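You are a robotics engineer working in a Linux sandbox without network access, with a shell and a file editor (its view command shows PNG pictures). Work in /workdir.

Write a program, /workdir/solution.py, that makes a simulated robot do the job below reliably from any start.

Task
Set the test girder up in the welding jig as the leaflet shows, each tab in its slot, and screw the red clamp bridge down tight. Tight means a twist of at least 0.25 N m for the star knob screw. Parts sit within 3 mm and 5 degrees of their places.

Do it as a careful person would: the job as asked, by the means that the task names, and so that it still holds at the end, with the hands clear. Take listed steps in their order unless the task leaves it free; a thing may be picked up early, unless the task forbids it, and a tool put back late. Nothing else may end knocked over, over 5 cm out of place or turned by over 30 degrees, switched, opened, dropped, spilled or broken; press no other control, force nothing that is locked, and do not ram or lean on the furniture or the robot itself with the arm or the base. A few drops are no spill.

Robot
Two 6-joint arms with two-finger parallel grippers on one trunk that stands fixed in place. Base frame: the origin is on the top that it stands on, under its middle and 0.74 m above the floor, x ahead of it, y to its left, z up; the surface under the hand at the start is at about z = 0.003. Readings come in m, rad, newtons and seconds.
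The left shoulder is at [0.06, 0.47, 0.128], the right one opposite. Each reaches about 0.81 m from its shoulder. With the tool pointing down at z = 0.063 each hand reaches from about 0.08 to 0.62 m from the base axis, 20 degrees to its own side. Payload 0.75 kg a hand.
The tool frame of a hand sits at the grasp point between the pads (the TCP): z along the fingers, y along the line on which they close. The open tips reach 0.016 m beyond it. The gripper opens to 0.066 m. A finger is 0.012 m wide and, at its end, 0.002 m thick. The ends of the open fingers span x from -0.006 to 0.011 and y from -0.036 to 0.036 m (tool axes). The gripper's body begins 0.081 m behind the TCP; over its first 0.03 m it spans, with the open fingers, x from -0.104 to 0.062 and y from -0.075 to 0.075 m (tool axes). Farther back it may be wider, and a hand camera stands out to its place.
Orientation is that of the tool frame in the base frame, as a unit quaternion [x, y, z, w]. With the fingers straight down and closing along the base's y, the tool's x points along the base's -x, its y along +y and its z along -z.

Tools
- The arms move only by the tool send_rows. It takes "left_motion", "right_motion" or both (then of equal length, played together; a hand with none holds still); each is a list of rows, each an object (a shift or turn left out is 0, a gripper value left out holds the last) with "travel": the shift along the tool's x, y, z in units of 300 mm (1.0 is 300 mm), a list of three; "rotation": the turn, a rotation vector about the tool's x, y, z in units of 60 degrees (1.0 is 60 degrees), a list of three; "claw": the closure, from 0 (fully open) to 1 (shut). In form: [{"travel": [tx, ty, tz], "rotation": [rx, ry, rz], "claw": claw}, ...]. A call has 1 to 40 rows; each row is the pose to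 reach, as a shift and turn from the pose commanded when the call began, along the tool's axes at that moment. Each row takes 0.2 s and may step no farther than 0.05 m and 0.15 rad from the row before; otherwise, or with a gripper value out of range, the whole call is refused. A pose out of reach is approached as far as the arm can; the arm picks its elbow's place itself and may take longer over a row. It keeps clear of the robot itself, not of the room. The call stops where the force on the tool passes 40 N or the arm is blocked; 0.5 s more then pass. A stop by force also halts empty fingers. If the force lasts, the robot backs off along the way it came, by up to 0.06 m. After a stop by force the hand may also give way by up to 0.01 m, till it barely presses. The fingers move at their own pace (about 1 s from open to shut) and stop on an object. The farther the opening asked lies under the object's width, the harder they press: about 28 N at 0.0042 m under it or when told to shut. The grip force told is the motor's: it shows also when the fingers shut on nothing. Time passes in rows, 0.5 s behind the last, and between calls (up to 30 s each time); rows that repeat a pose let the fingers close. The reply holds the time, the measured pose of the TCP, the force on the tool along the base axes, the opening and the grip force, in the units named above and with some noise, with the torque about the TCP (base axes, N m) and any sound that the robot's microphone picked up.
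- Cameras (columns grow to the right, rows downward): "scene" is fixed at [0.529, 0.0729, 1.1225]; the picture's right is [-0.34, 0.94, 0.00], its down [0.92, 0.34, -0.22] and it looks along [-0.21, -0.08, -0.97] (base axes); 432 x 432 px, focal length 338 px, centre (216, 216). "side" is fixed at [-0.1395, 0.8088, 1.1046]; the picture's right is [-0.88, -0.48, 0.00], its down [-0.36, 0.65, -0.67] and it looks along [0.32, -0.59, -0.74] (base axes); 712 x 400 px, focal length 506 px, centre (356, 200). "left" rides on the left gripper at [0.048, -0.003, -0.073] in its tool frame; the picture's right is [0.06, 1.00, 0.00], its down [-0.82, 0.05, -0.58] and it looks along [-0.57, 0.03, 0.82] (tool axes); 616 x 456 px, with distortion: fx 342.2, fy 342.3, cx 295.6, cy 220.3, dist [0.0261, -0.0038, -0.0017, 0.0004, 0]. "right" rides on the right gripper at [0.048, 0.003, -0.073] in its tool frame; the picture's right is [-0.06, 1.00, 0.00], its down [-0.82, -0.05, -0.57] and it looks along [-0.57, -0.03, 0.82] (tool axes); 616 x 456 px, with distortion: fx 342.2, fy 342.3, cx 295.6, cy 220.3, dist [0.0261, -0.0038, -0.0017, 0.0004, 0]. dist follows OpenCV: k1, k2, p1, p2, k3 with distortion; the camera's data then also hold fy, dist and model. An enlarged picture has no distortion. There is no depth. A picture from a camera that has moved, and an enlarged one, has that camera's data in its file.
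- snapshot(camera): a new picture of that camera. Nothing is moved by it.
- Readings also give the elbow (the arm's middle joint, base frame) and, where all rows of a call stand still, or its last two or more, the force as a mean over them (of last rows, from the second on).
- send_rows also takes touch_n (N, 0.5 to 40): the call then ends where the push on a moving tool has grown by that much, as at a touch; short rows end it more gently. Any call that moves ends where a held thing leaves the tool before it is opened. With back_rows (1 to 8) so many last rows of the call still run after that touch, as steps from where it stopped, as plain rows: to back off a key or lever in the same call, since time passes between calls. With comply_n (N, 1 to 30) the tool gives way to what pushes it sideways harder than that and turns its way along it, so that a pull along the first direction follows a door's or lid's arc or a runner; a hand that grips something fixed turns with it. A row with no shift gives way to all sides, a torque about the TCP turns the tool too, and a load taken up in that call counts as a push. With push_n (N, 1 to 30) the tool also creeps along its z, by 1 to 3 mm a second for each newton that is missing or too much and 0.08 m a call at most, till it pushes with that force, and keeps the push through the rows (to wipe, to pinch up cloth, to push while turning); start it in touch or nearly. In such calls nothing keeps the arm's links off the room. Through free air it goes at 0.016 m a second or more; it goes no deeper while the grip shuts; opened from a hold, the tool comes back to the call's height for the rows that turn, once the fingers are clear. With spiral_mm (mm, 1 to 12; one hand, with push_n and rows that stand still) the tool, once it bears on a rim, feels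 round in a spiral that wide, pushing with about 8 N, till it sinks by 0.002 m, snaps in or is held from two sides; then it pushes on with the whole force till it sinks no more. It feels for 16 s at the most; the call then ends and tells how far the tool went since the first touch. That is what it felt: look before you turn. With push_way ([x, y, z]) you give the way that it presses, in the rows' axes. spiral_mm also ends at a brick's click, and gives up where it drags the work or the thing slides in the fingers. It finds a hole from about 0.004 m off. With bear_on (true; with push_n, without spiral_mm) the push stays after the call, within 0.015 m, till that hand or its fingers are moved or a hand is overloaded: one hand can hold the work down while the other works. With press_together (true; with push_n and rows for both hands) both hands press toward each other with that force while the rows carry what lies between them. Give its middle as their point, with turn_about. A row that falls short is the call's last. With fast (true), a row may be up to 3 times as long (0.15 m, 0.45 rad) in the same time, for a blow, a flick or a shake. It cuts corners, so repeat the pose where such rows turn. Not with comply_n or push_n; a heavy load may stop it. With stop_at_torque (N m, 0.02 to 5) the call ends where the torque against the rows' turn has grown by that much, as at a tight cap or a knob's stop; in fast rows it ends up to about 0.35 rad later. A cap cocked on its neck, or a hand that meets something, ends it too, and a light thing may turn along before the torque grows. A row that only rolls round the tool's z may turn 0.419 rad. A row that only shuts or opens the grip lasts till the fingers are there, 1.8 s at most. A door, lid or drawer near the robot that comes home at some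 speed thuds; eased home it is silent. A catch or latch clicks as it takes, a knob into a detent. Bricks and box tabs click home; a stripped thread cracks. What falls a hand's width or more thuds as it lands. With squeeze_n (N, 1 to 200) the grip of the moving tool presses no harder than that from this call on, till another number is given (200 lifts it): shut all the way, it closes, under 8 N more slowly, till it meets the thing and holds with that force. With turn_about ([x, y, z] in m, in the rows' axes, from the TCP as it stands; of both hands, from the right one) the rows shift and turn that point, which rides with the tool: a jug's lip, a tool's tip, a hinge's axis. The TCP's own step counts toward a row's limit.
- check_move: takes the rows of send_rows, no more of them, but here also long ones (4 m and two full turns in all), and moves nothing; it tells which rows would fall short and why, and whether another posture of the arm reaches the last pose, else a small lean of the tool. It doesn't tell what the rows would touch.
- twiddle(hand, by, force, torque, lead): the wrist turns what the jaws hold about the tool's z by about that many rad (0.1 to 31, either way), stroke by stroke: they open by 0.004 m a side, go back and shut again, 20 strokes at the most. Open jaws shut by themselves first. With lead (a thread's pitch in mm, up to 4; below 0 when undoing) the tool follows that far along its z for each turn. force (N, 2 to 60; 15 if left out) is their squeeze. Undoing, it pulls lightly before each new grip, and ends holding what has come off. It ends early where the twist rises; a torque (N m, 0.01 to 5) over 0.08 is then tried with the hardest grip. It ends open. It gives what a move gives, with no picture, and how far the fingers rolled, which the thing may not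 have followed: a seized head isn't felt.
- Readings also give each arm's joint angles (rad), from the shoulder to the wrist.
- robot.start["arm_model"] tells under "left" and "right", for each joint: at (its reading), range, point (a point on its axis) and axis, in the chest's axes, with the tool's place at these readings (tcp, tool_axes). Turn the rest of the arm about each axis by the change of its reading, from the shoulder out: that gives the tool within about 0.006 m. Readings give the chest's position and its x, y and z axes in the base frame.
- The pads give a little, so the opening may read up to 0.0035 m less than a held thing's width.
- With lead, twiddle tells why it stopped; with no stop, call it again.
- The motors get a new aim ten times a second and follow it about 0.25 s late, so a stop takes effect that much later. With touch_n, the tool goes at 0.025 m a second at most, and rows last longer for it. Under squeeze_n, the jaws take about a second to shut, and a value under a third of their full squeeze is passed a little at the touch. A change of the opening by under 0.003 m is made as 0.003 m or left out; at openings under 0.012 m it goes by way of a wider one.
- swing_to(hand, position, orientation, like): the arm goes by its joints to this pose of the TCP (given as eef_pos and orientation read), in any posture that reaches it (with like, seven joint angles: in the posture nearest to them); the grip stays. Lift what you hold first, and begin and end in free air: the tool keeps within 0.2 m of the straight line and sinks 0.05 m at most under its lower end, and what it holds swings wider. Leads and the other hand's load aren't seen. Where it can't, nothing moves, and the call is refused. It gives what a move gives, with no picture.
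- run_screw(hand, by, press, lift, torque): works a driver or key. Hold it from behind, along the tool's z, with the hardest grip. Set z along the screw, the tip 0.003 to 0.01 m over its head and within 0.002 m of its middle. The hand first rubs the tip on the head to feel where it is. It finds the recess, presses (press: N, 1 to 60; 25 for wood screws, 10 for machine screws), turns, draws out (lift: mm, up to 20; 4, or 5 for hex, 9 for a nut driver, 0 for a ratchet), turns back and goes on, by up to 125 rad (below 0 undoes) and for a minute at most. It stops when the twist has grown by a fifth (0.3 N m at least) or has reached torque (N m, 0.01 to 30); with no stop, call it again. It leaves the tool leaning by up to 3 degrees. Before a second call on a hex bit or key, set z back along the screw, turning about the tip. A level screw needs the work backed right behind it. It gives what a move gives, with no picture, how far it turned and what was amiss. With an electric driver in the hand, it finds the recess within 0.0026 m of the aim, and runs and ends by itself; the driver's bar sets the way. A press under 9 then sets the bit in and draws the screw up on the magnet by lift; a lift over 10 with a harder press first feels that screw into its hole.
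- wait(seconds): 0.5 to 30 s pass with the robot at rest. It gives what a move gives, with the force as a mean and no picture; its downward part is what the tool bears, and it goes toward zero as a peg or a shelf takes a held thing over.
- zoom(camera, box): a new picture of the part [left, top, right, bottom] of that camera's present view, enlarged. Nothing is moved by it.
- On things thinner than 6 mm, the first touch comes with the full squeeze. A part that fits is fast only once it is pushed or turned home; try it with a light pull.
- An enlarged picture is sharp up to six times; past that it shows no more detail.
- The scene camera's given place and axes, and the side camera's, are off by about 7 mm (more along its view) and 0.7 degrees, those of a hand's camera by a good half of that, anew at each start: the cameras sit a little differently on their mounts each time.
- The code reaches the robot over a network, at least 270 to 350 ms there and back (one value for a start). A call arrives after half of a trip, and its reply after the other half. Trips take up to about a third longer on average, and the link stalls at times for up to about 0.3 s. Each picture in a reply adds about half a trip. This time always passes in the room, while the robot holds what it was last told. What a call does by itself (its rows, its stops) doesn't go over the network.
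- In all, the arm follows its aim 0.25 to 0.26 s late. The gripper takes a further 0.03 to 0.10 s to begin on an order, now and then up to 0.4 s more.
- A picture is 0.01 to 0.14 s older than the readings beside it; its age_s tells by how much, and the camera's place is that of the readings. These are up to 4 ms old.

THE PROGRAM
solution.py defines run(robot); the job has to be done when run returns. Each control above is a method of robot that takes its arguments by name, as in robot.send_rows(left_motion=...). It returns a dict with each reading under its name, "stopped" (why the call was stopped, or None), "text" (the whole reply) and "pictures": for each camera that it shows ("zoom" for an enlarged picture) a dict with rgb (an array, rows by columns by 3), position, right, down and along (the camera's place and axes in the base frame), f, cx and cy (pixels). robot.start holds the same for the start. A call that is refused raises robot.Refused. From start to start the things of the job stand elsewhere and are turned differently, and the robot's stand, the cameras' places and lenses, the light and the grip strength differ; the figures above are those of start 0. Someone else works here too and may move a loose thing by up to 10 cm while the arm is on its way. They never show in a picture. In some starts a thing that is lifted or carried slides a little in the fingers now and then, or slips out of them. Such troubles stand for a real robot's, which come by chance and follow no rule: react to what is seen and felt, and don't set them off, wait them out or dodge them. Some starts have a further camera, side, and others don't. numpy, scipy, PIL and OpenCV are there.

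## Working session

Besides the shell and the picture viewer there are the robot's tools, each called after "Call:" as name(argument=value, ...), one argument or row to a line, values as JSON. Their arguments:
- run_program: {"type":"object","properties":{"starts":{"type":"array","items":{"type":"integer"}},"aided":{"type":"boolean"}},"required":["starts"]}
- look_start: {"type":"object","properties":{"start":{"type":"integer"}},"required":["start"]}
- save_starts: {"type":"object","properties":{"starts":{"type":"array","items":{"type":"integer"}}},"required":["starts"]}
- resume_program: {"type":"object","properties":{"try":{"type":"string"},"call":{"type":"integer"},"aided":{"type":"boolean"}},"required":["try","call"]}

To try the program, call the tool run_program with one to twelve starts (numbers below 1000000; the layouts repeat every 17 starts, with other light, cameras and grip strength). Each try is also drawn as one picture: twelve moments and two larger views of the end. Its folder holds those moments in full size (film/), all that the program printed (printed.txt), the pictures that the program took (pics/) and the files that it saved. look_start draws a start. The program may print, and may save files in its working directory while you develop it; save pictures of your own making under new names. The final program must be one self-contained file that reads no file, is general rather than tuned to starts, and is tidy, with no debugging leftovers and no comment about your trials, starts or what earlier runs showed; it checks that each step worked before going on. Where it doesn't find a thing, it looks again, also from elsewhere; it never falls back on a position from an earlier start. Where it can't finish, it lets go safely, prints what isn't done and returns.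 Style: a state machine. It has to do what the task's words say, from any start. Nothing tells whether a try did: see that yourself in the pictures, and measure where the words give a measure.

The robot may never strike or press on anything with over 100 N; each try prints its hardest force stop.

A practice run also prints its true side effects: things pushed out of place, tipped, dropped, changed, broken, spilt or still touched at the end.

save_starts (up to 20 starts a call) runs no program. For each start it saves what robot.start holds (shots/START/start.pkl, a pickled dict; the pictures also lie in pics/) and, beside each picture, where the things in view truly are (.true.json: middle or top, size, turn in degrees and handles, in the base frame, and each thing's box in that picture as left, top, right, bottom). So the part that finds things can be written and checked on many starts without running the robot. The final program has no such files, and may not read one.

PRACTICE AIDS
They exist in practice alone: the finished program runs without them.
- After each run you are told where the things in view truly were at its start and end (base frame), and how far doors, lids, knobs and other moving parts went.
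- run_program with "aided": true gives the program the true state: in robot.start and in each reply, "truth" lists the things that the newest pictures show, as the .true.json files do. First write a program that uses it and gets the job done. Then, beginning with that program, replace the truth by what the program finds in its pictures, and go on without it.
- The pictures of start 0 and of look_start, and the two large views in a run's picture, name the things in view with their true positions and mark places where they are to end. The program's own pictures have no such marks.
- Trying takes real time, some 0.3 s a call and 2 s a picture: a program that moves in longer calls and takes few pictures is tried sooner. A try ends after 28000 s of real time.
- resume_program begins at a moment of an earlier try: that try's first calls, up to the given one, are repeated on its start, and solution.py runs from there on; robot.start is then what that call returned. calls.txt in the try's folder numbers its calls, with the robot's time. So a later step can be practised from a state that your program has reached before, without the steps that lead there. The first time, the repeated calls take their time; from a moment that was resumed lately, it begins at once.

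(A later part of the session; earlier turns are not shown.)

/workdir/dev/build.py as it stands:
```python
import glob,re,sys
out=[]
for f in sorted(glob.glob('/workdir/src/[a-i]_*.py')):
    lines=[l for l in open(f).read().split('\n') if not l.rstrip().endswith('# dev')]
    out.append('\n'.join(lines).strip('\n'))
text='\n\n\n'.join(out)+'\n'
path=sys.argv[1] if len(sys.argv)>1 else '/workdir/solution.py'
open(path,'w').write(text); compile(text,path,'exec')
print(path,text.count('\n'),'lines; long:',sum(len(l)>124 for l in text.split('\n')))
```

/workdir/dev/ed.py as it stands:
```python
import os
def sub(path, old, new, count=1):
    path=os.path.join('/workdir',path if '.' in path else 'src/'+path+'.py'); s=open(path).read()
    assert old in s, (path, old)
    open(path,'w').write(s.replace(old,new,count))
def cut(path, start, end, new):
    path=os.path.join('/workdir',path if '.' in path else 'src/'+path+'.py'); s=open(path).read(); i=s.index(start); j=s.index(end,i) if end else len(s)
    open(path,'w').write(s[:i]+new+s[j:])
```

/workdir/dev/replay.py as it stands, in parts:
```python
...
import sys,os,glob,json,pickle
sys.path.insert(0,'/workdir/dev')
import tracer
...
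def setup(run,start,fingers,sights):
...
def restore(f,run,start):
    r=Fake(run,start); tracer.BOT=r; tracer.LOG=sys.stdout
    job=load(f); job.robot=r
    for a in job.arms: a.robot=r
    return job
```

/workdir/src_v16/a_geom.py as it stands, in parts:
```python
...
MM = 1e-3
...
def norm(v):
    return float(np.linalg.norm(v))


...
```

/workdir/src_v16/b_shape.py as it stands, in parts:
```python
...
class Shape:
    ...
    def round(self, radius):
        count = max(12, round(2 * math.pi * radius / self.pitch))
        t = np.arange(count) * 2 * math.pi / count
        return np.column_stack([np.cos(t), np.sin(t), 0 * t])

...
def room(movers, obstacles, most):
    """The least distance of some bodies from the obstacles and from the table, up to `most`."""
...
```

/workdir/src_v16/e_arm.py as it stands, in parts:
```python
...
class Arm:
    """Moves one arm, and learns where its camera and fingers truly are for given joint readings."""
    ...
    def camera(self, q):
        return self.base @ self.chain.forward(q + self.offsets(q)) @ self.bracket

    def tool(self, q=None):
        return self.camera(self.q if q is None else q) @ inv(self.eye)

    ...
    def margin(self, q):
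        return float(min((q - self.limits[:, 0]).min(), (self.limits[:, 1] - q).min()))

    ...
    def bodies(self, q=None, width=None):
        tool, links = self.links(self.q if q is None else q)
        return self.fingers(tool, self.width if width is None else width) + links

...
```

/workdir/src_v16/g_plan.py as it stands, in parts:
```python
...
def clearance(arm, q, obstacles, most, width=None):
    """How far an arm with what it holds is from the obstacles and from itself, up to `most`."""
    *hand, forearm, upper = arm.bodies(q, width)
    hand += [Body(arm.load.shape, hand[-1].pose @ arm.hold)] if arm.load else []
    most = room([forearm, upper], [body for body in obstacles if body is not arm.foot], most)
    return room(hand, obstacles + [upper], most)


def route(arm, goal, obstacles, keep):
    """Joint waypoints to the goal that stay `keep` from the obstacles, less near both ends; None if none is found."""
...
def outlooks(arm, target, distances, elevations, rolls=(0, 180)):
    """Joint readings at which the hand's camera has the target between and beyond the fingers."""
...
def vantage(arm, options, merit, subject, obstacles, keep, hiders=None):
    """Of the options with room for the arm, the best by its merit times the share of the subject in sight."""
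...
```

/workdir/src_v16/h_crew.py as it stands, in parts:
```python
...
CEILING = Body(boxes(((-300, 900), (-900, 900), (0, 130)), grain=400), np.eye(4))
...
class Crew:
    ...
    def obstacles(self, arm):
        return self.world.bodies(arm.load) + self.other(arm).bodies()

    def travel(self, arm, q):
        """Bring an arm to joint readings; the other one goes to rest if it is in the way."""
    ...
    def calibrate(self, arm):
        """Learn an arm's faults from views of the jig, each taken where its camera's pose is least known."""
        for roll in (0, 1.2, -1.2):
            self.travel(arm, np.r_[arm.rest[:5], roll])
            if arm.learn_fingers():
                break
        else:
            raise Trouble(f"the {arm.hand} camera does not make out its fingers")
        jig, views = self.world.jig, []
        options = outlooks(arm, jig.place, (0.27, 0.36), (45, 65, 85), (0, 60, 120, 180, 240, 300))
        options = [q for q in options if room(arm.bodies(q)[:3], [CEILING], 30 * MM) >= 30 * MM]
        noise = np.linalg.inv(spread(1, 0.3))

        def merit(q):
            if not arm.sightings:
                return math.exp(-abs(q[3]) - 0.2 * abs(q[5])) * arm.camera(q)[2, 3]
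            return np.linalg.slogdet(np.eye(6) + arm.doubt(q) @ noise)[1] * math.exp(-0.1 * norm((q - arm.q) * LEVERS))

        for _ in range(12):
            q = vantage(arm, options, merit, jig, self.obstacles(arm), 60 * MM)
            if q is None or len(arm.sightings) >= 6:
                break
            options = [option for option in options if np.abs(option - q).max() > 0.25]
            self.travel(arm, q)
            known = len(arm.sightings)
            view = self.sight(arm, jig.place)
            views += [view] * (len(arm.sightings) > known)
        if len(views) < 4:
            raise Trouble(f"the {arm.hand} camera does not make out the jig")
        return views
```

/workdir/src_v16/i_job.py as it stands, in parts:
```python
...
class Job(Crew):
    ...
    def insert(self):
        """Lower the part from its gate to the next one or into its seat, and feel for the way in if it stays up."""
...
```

```bash
cd /workdir; cmp solution.py built_045.py && echo same; cat > /tmp/fin2.py <<'E'
import sys,glob,os,cv2,numpy as np
ims=[]
for run in sys.argv[1:]:
    fs=sorted([f for f in glob.glob(f'/workdir/runs/{run}/pics/*.png')],key=lambda f:int(os.path.basename(f).split('_')[0]))[-3:]
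    for f in fs:
        im=cv2.imread(f); im=(np.clip(im/255,0,1)**0.7*255).astype(np.uint8); im=cv2.resize(im,(330,244),interpolation=cv2.INTER_AREA)
        cv2.putText(im,run[-3:]+' '+os.path.basename(f),(3,14),0,0.5,(0,255,255),1); ims.append(im)
while len(ims)%6: ims.append(ims[0]*0)
cv2.imwrite('/tmp/s.png',np.vstack([np.hstack(ims[i:i+6]) for i in range(0,len(ims),6)]))
E
python /tmp/fin2.py $(for s in 322 323 324 326 327 328 329 330 331 332 333; do echo 046_start$s; done); head -85 runs/046_start325/calls.txt | tr '\n' ';'; echo; for s in 322 324 326 329; do echo $s $(grep wait runs/046_start$s/calls.txt | tr '\n' ';'); done
```

```text
same
1 0.9 s swing_to;2 1.9 s swing_to;3 5.6 s send_rows;4 8.7 s send_rows;5 9.0 s snapshot;6 9.4 s zoom;7 9.9 s zoom;8 10.3 s zoom;9 10.8 s zoom;10 11.3 s zoom;11 11.8 s zoom;12 12.2 s zoom;13 12.7 s zoom;14 40.4 s send_rows;15 40.7 s snapshot;16 42.1 s send_rows;17 42.4 s snapshot;18 44.0 s send_rows;19 44.3 s snapshot;20 50.0 s send_rows;21 50.3 s snapshot;22 56.8 s send_rows;23 57.1 s snapshot;24 66.4 s send_rows;25 68.0 s send_rows;26 68.3 s snapshot;27 75.8 s send_rows;28 76.0 s snapshot;29 81.6 s send_rows;30 81.9 s snapshot;31 87.2 s send_rows;32 87.5 s snapshot;33 92.0 s send_rows;34 93.6 s send_rows;35 93.9 s snapshot;36 95.5 s send_rows;37 95.8 s snapshot;38 97.3 s send_rows;39 97.6 s snapshot;40 102.3 s send_rows;41 103.7 s swing_to;42 107.2 s send_rows;43 107.5 s snapshot;44 108.0 s zoom;45 108.5 s zoom;46 109.0 s zoom;47 109.4 s zoom;48 109.9 s zoom;49 110.3 s zoom;50 110.8 s zoom;51 111.3 s zoom;52 113.6 s send_rows;53 113.9 s snapshot;54 116.1 s send_rows;55 116.4 s snapshot;56 118.0 s send_rows;57 118.3 s snapshot;58 119.4 s snapshot;59 119.8 s zoom;60 120.3 s zoom;61 120.8 s zoom;62 121.2 s zoom;63 121.7 s zoom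;64 122.2 s zoom;65 122.6 s zoom;66 123.1 s zoom;67 125.3 s send_rows;68 125.7 s snapshot;69 127.2 s send_rows;70 127.5 s snapshot;71 129.1 s send_rows;72 129.4 s snapshot;73 130.5 s snapshot;74 130.9 s zoom;75 131.4 s zoom;76 131.9 s zoom;77 132.3 s zoom;78 132.8 s zoom;79 133.2 s zoom;80 133.7 s zoom;81 134.2 s zoom;82 136.4 s send_rows;83 136.7 s snapshot;84 138.7 s send_rows;85 139.0 s snapshot;
322 347 780.1 s wait;
324 67 186.8 s wait;408 927.1 s wait;
326 554 1186.8 s wait;674 1437.6 s wait;
329 714 1518.1 s wait;
```

View /tmp/s.png

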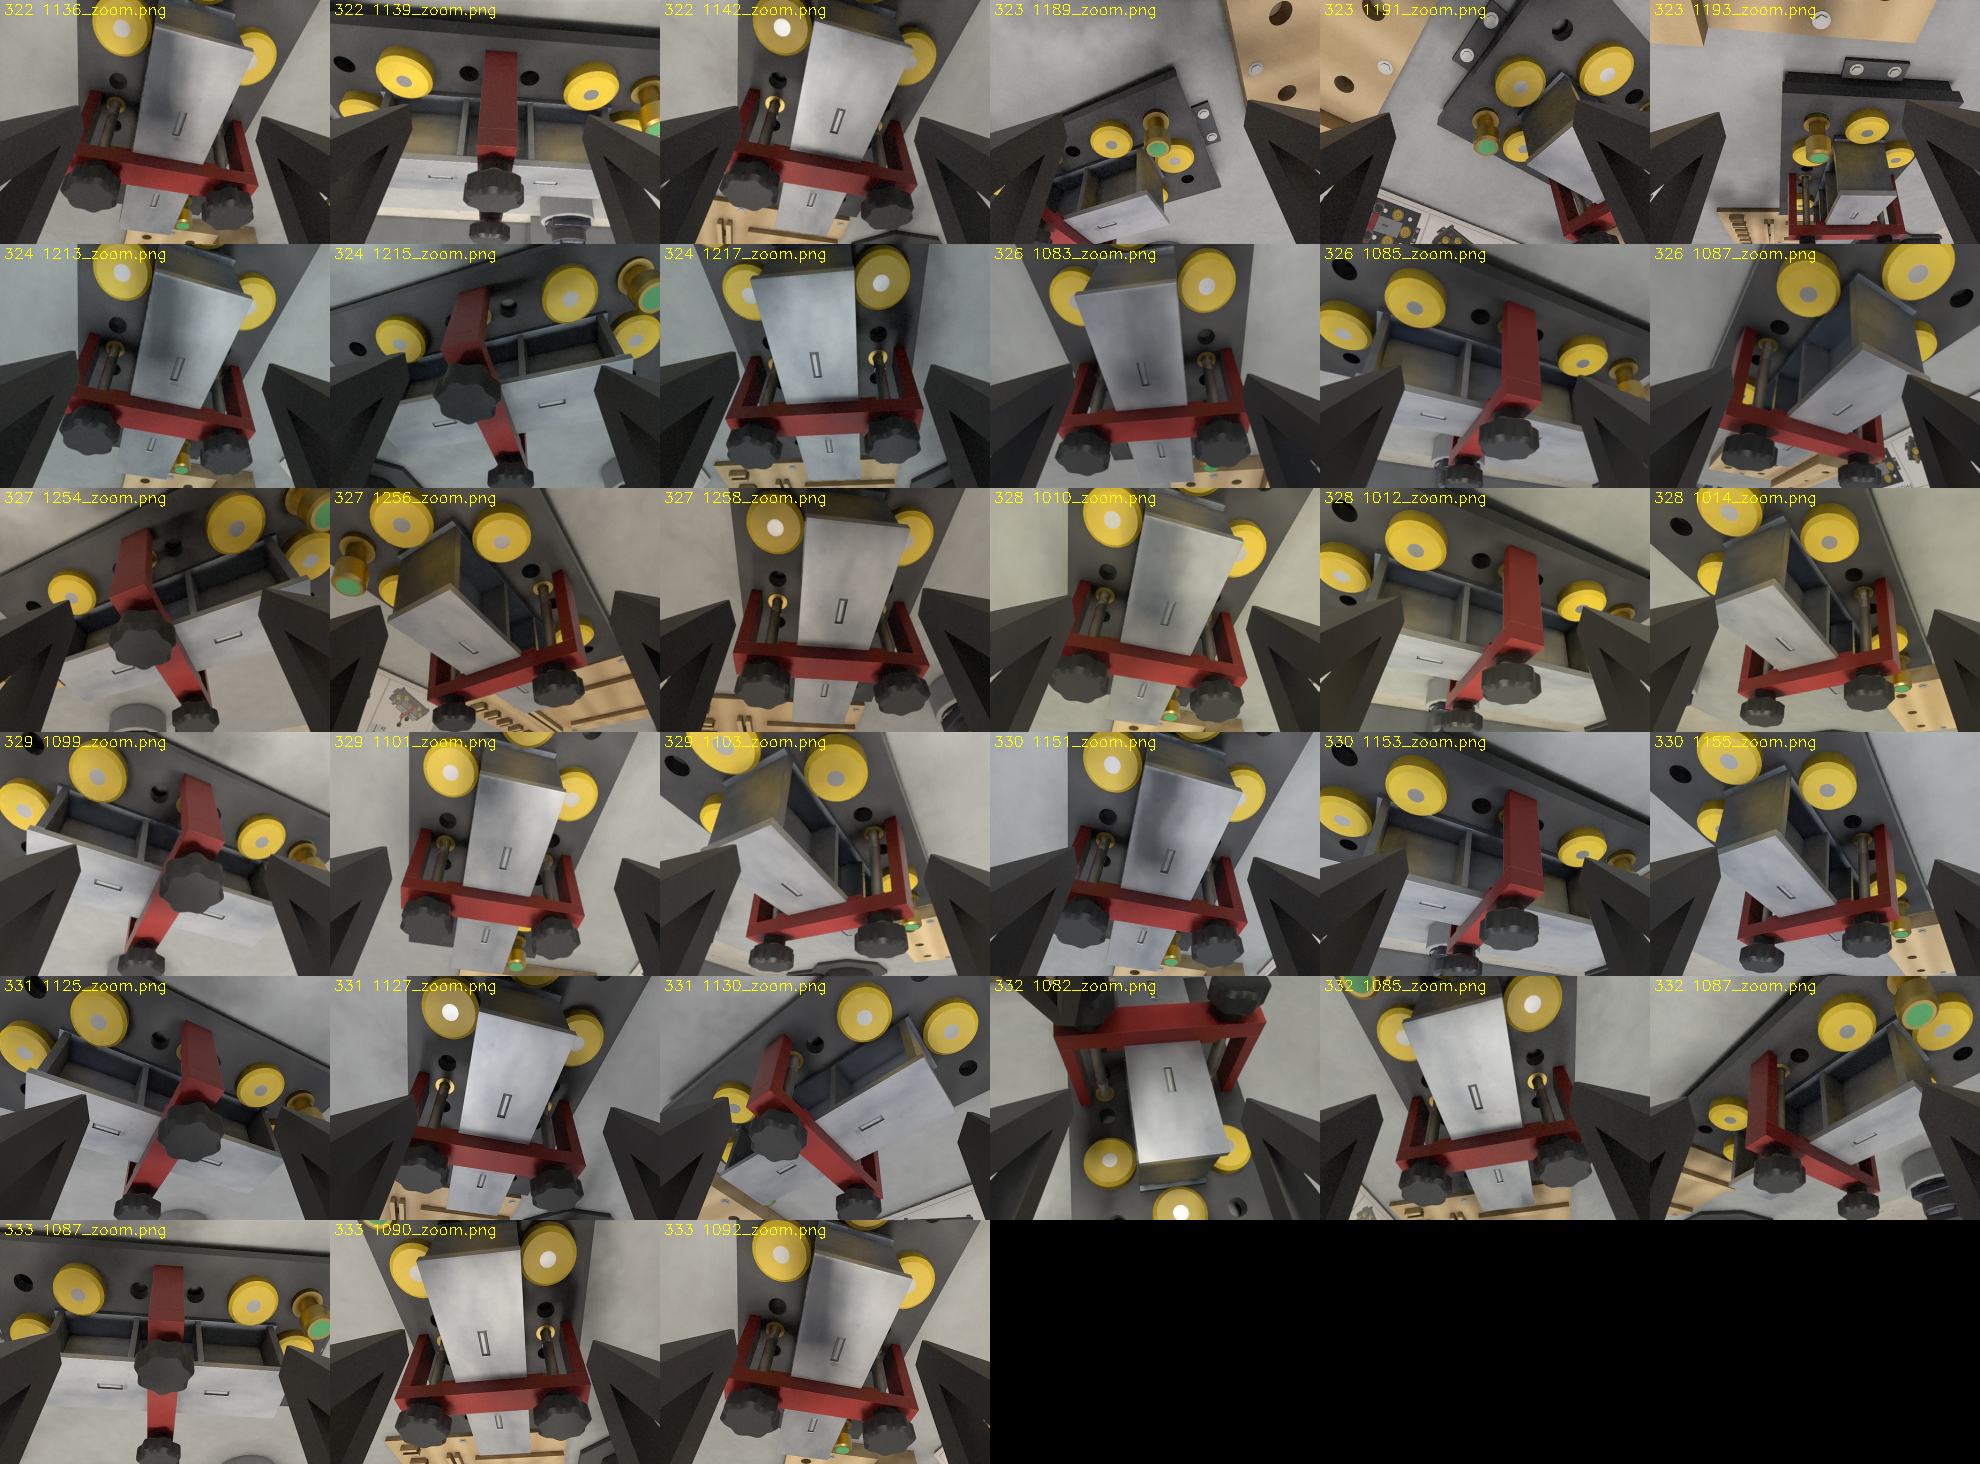

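Call:
save_starts(
  starts=[325],
)

```text
shots/325: start.pkl, pics/000_scene.true.json, pics/000_right.true.json, pics/000_left.true.json, pics/000_side.true.json
```

```bash
cd /workdir; cat > /tmp/e3.py <<'E'
import sys; sys.path.insert(0,'/workdir/dev')
from ed import *
sub('h_crew','''        """Learn an arm's faults from views of the jig, each taken where its camera's pose is least known."""
''','''        """Learn an arm's faults from views of the jig, each taken where its camera's pose is least known.

        A place that the arm does not get to is passed over.
        """
''')
sub('h_crew','''            if q is None or len(arm.sightings) >= 6:
                break
            options = [option for option in options if np.abs(option - q).max() > 0.25]
            self.travel(arm, q)
            known = len(arm.sightings)
''','''            if q is None or len(views) >= 6:
                break
            options = [option for option in options if np.abs(option - q).max() > 0.25]
            try:
                self.travel(arm, q)
            except Trouble as trouble:
                print(f"Trouble: {trouble}")
                self.travel(arm, arm.rest)
                continue
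            known = len(arm.sightings)
''')
E
python /tmp/e3.py
cat > /tmp/r9.py <<'E'
import sys; sys.path.insert(0,'/workdir/dev')
from replay import *
job=setup('046_start325',325,[(15,17,19),(35,37,39)],[(21,23,26,28,30,32),()])
tracer.LOG=open('/dev/null','w')
arm=job.arms[1]; jig=job.world.jig; print('RES limits',arm.limits.round(2).tolist(),'rest',arm.rest.round(2), 'range', arm.chain.range.round(2).tolist())
options = outlooks(arm, jig.place, (0.27, 0.36), (45, 65, 85), (0, 60, 120, 180, 240, 300))
options = [q for q in options if room(arm.bodies(q)[:3], [CEILING], 30 * MM) >= 30 * MM]
merit=lambda q: math.exp(-abs(q[3]) - 0.2 * abs(q[5])) * arm.camera(q)[2, 3]
for k in range(4):
    q = vantage(arm, options, merit, jig, job.obstacles(arm), 60 * MM)
    options = [o for o in options if np.abs(o - q).max() > 0.25]
    path=route(arm,q,job.obstacles(arm),0.055)
    print('RES',k,q.round(2),'margin %.2f'%arm.margin(q),'tool',arm.tool(q)[:3,3].round(3),'dist %.3f'%norm(arm.tool(q)[:3,3]-arm.chain.shoulder),[p.round(2) for p in path[:-1]])
E
timeout 120 python /tmp/r9.py 2>&1 | grep -E "RES|Error|line" | cut -c1-330; python dev/pc.py 046_start329 6 320 685 735 1; cp /tmp/s.png /tmp/s1.png; python dev/pc.py 046_start326 6 320 535 600 1
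```

```text
RES limits [[-1.13, 1.34], [-1.82, 1.22], [0.35, 3.11], [-3.05, 3.05], [0.12, 2.2], [-3.05, 3.05]] rest [-1.08 -0.19  1.71  0.    1.62  0.  ] range [[-3.05, 3.05], [-1.82, 1.22], [0.03, 3.11], [-3.05, 3.05], [-1.83, 2.2], [-3.05, 3.05]]
RES 0 [ 1.19  0.46  0.74 -0.    1.93  0.14] margin 0.15 tool [ 0.23 -0.04  0.28] dist 0.493 [array([ 0.01, -0.65,  0.81,  0.19,  1.96,  0.46])]
RES 1 [ 1.11  0.48  0.69  0.01  1.95 -0.29] margin 0.24 tool [ 0.27 -0.05  0.28] dist 0.496 [array([-0.04, -0.64,  0.79,  0.19,  1.97,  0.24])]
RES 2 [ 1.    0.27  1.08  0.02  1.37 -2.06] margin 0.35 tool [ 0.33 -0.04  0.28] dist 0.535 [array([-0.09, -0.75,  1.  ,  0.2 ,  2.13, -0.7 ])]
RES 3 [ 1.09  0.63  0.72  0.01  1.78 -0.66] margin 0.26 tool [ 0.3  -0.01  0.2 ] dist 0.525 [array([ 0.42, -0.8 ,  1.08,  0.29,  1.71,  0.31])]
16
22
```

View /tmp/s1.png

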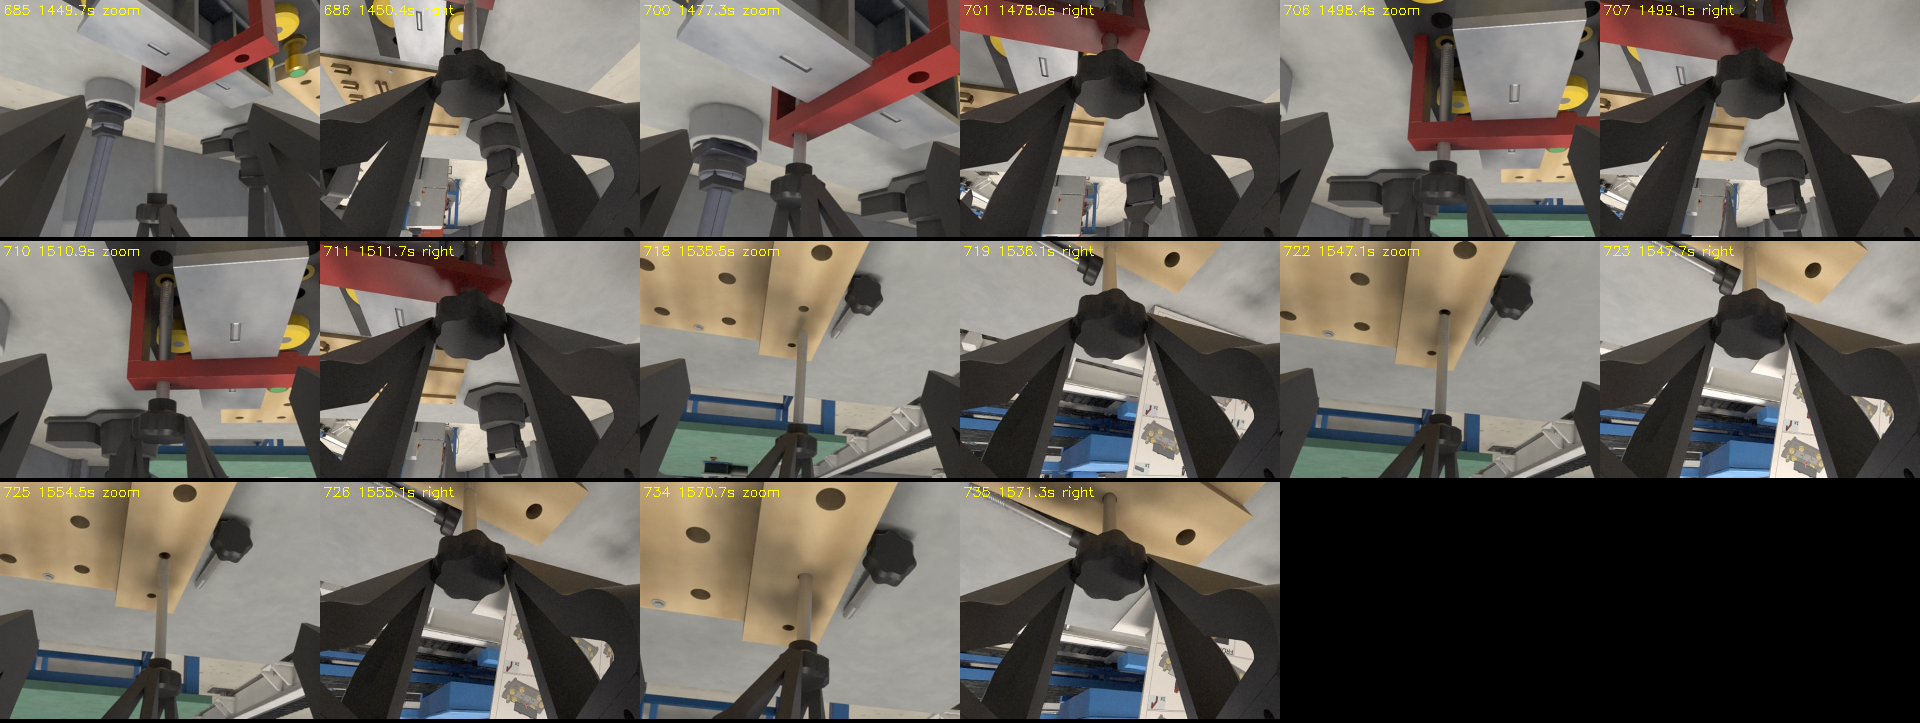

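View /tmp/s.png

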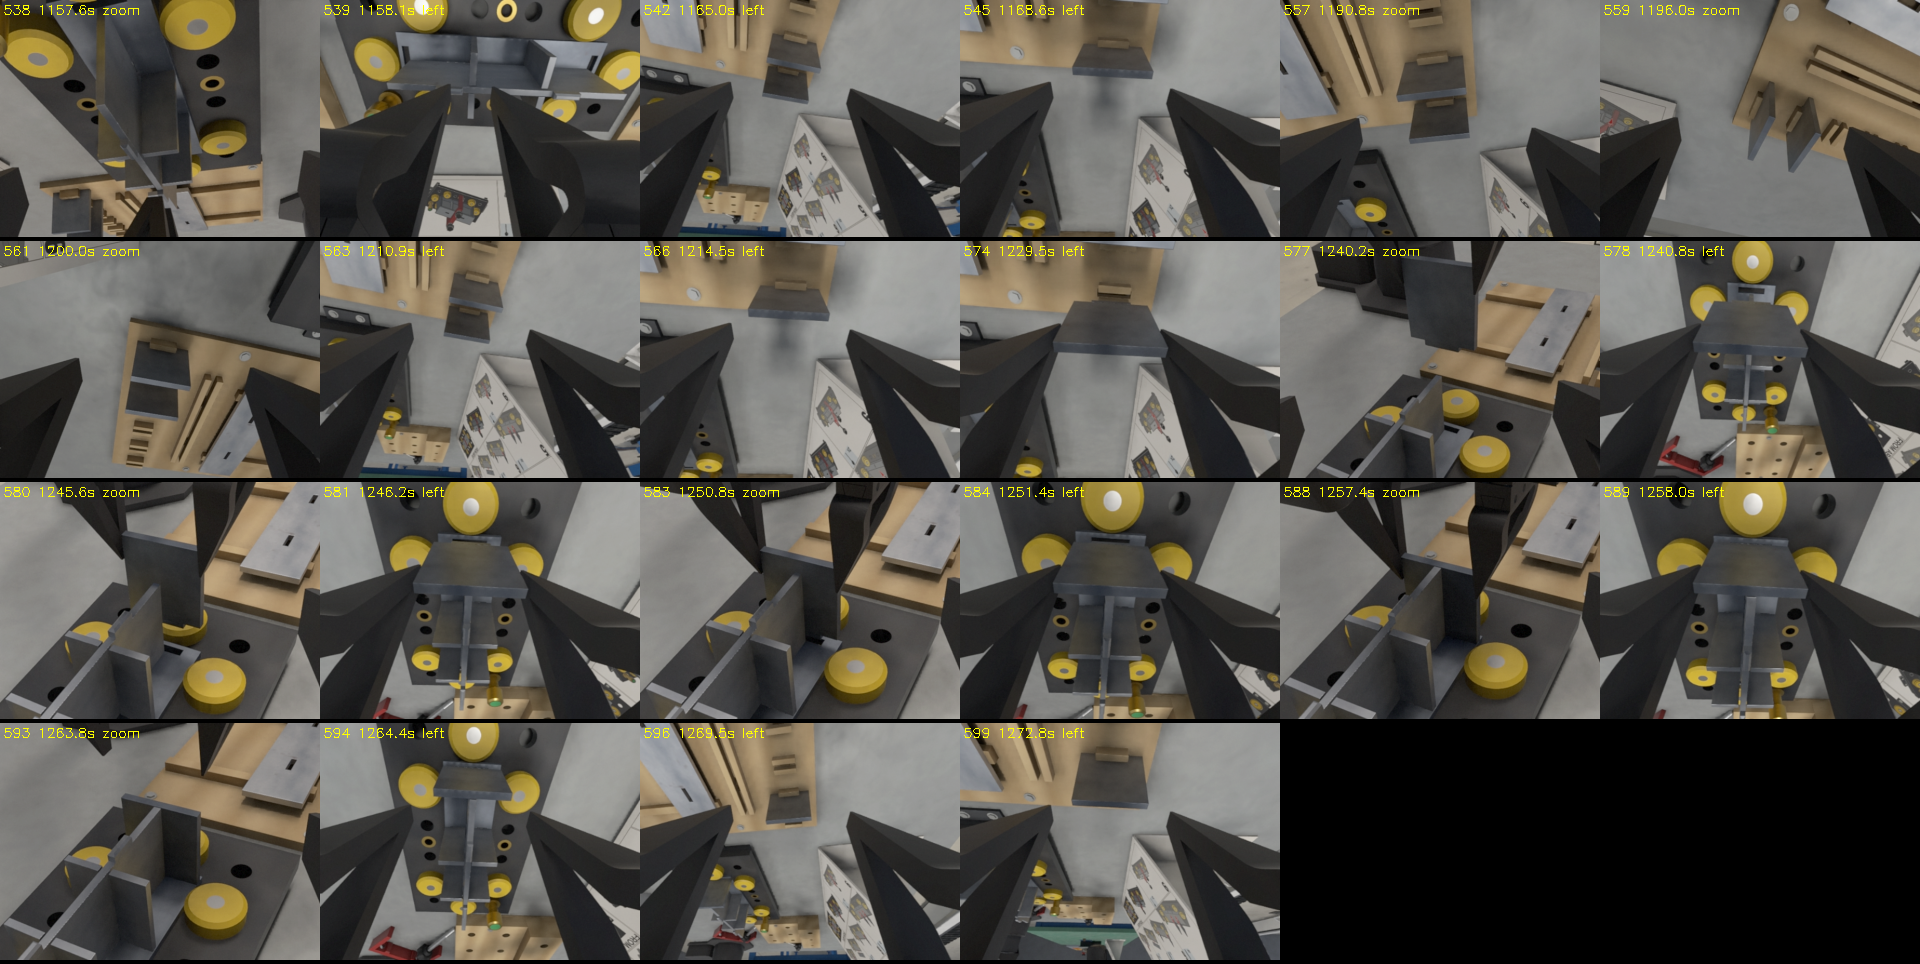

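```bash
cd /workdir; cat > /tmp/e4.py <<'E'
import sys; sys.path.insert(0,'/workdir/dev')
from ed import *
sub('h_crew','''                print(f"Trouble: {trouble}")
                self.travel(arm, arm.rest)
                continue
''','''                print(f"Trouble: {trouble}")
                continue
''')
E
python /tmp/e4.py
cat > /tmp/r10.py <<'E'
import sys; sys.path.insert(0,'/workdir/dev')
from replay import *
j=setup('046_start325',325,[(15,17,19),(35,37,39)],[(21,23,26,28,30,32),()])
jobs=[j]+[restore(f'/tmp/j{s}.pkl',f'044_start{s}',s) for s in (313,321)]
tracer.LOG=open('/dev/null','w')
def rad(a,q): return a.chain.upper*math.sin(q[1]+a.chain.crook)+a.chain.fore*math.sin(q[1]+q[2])
for job in jobs:
  for arm in job.arms:
    jig=job.world.jig; obs=job.obstacles(arm)
    options=[q for q in outlooks(arm, jig.place, (0.27, 0.36), (45, 65, 85), (0, 60, 120, 180, 240, 300)) if room(arm.bodies(q)[:3], [CEILING], 30 * MM) >= 30 * MM]
    options=[q for q in options[::max(1,len(options)//14)] if clearance(arm,q,obs,0.06)>=0.06]
    out=[]
    for filt in (0,1):
        if filt: arm.margin=lambda q,a=arm: Arm.margin(a,q) if rad(a,q)>0.05 else 0
        r=[route(arm,q,obs,0.055) for q in options]
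        out.append('none %d singular %d'%(sum(p is None for p in r),sum(bool(p) and min(rad(arm,x) for x in p)<0.05 for p in r)))
    del arm.margin
    print('RES',arm.hand,len(options),out,flush=True)
E
timeout 150 python /tmp/r10.py 2>&1 | grep -E "RES|Error|line" | cut -c1-200
```

```text
RES left 14 ['none 0 singular 0', 'none 0 singular 0']
RES right 17 ['none 1 singular 12', 'none 5 singular 0']
RES left 13 ['none 0 singular 0', 'none 0 singular 0']
RES right 15 ['none 15 singular 0', 'none 15 singular 0']
RES left 14 ['none 0 singular 0', 'none 0 singular 0']
RES right 11 ['none 11 singular 0', 'none 11 singular 0']
```

```bash
cd /workdir; cp -r src src_v17; python dev/build.py; cp solution.py built_047.py; python dev/unused.py solution.py; grep -nE "open\(|pickle|/workdir|truth|# dev" solution.py; python -c "import solution"; diff built_045.py solution.py
```

```text
/workdir/solution.py 3400 lines; long: 0
dups []
2809c2809,2812
<         """Learn an arm's faults from views of the jig, each taken where its camera's pose is least known."""
---
>         """Learn an arm's faults from views of the jig, each taken where its camera's pose is least known.
> 
>         A place that the arm does not get to is passed over.
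>         """
2828c2831
<             if q is None or len(arm.sightings) >= 6:
---
>             if q is None or len(views) >= 6:
2831c2834,2838
<             self.travel(arm, q)
---
>             try:
>                 self.travel(arm, q)
>             except Trouble as trouble:
>                 print(f"Trouble: {trouble}")
>                 continue
```

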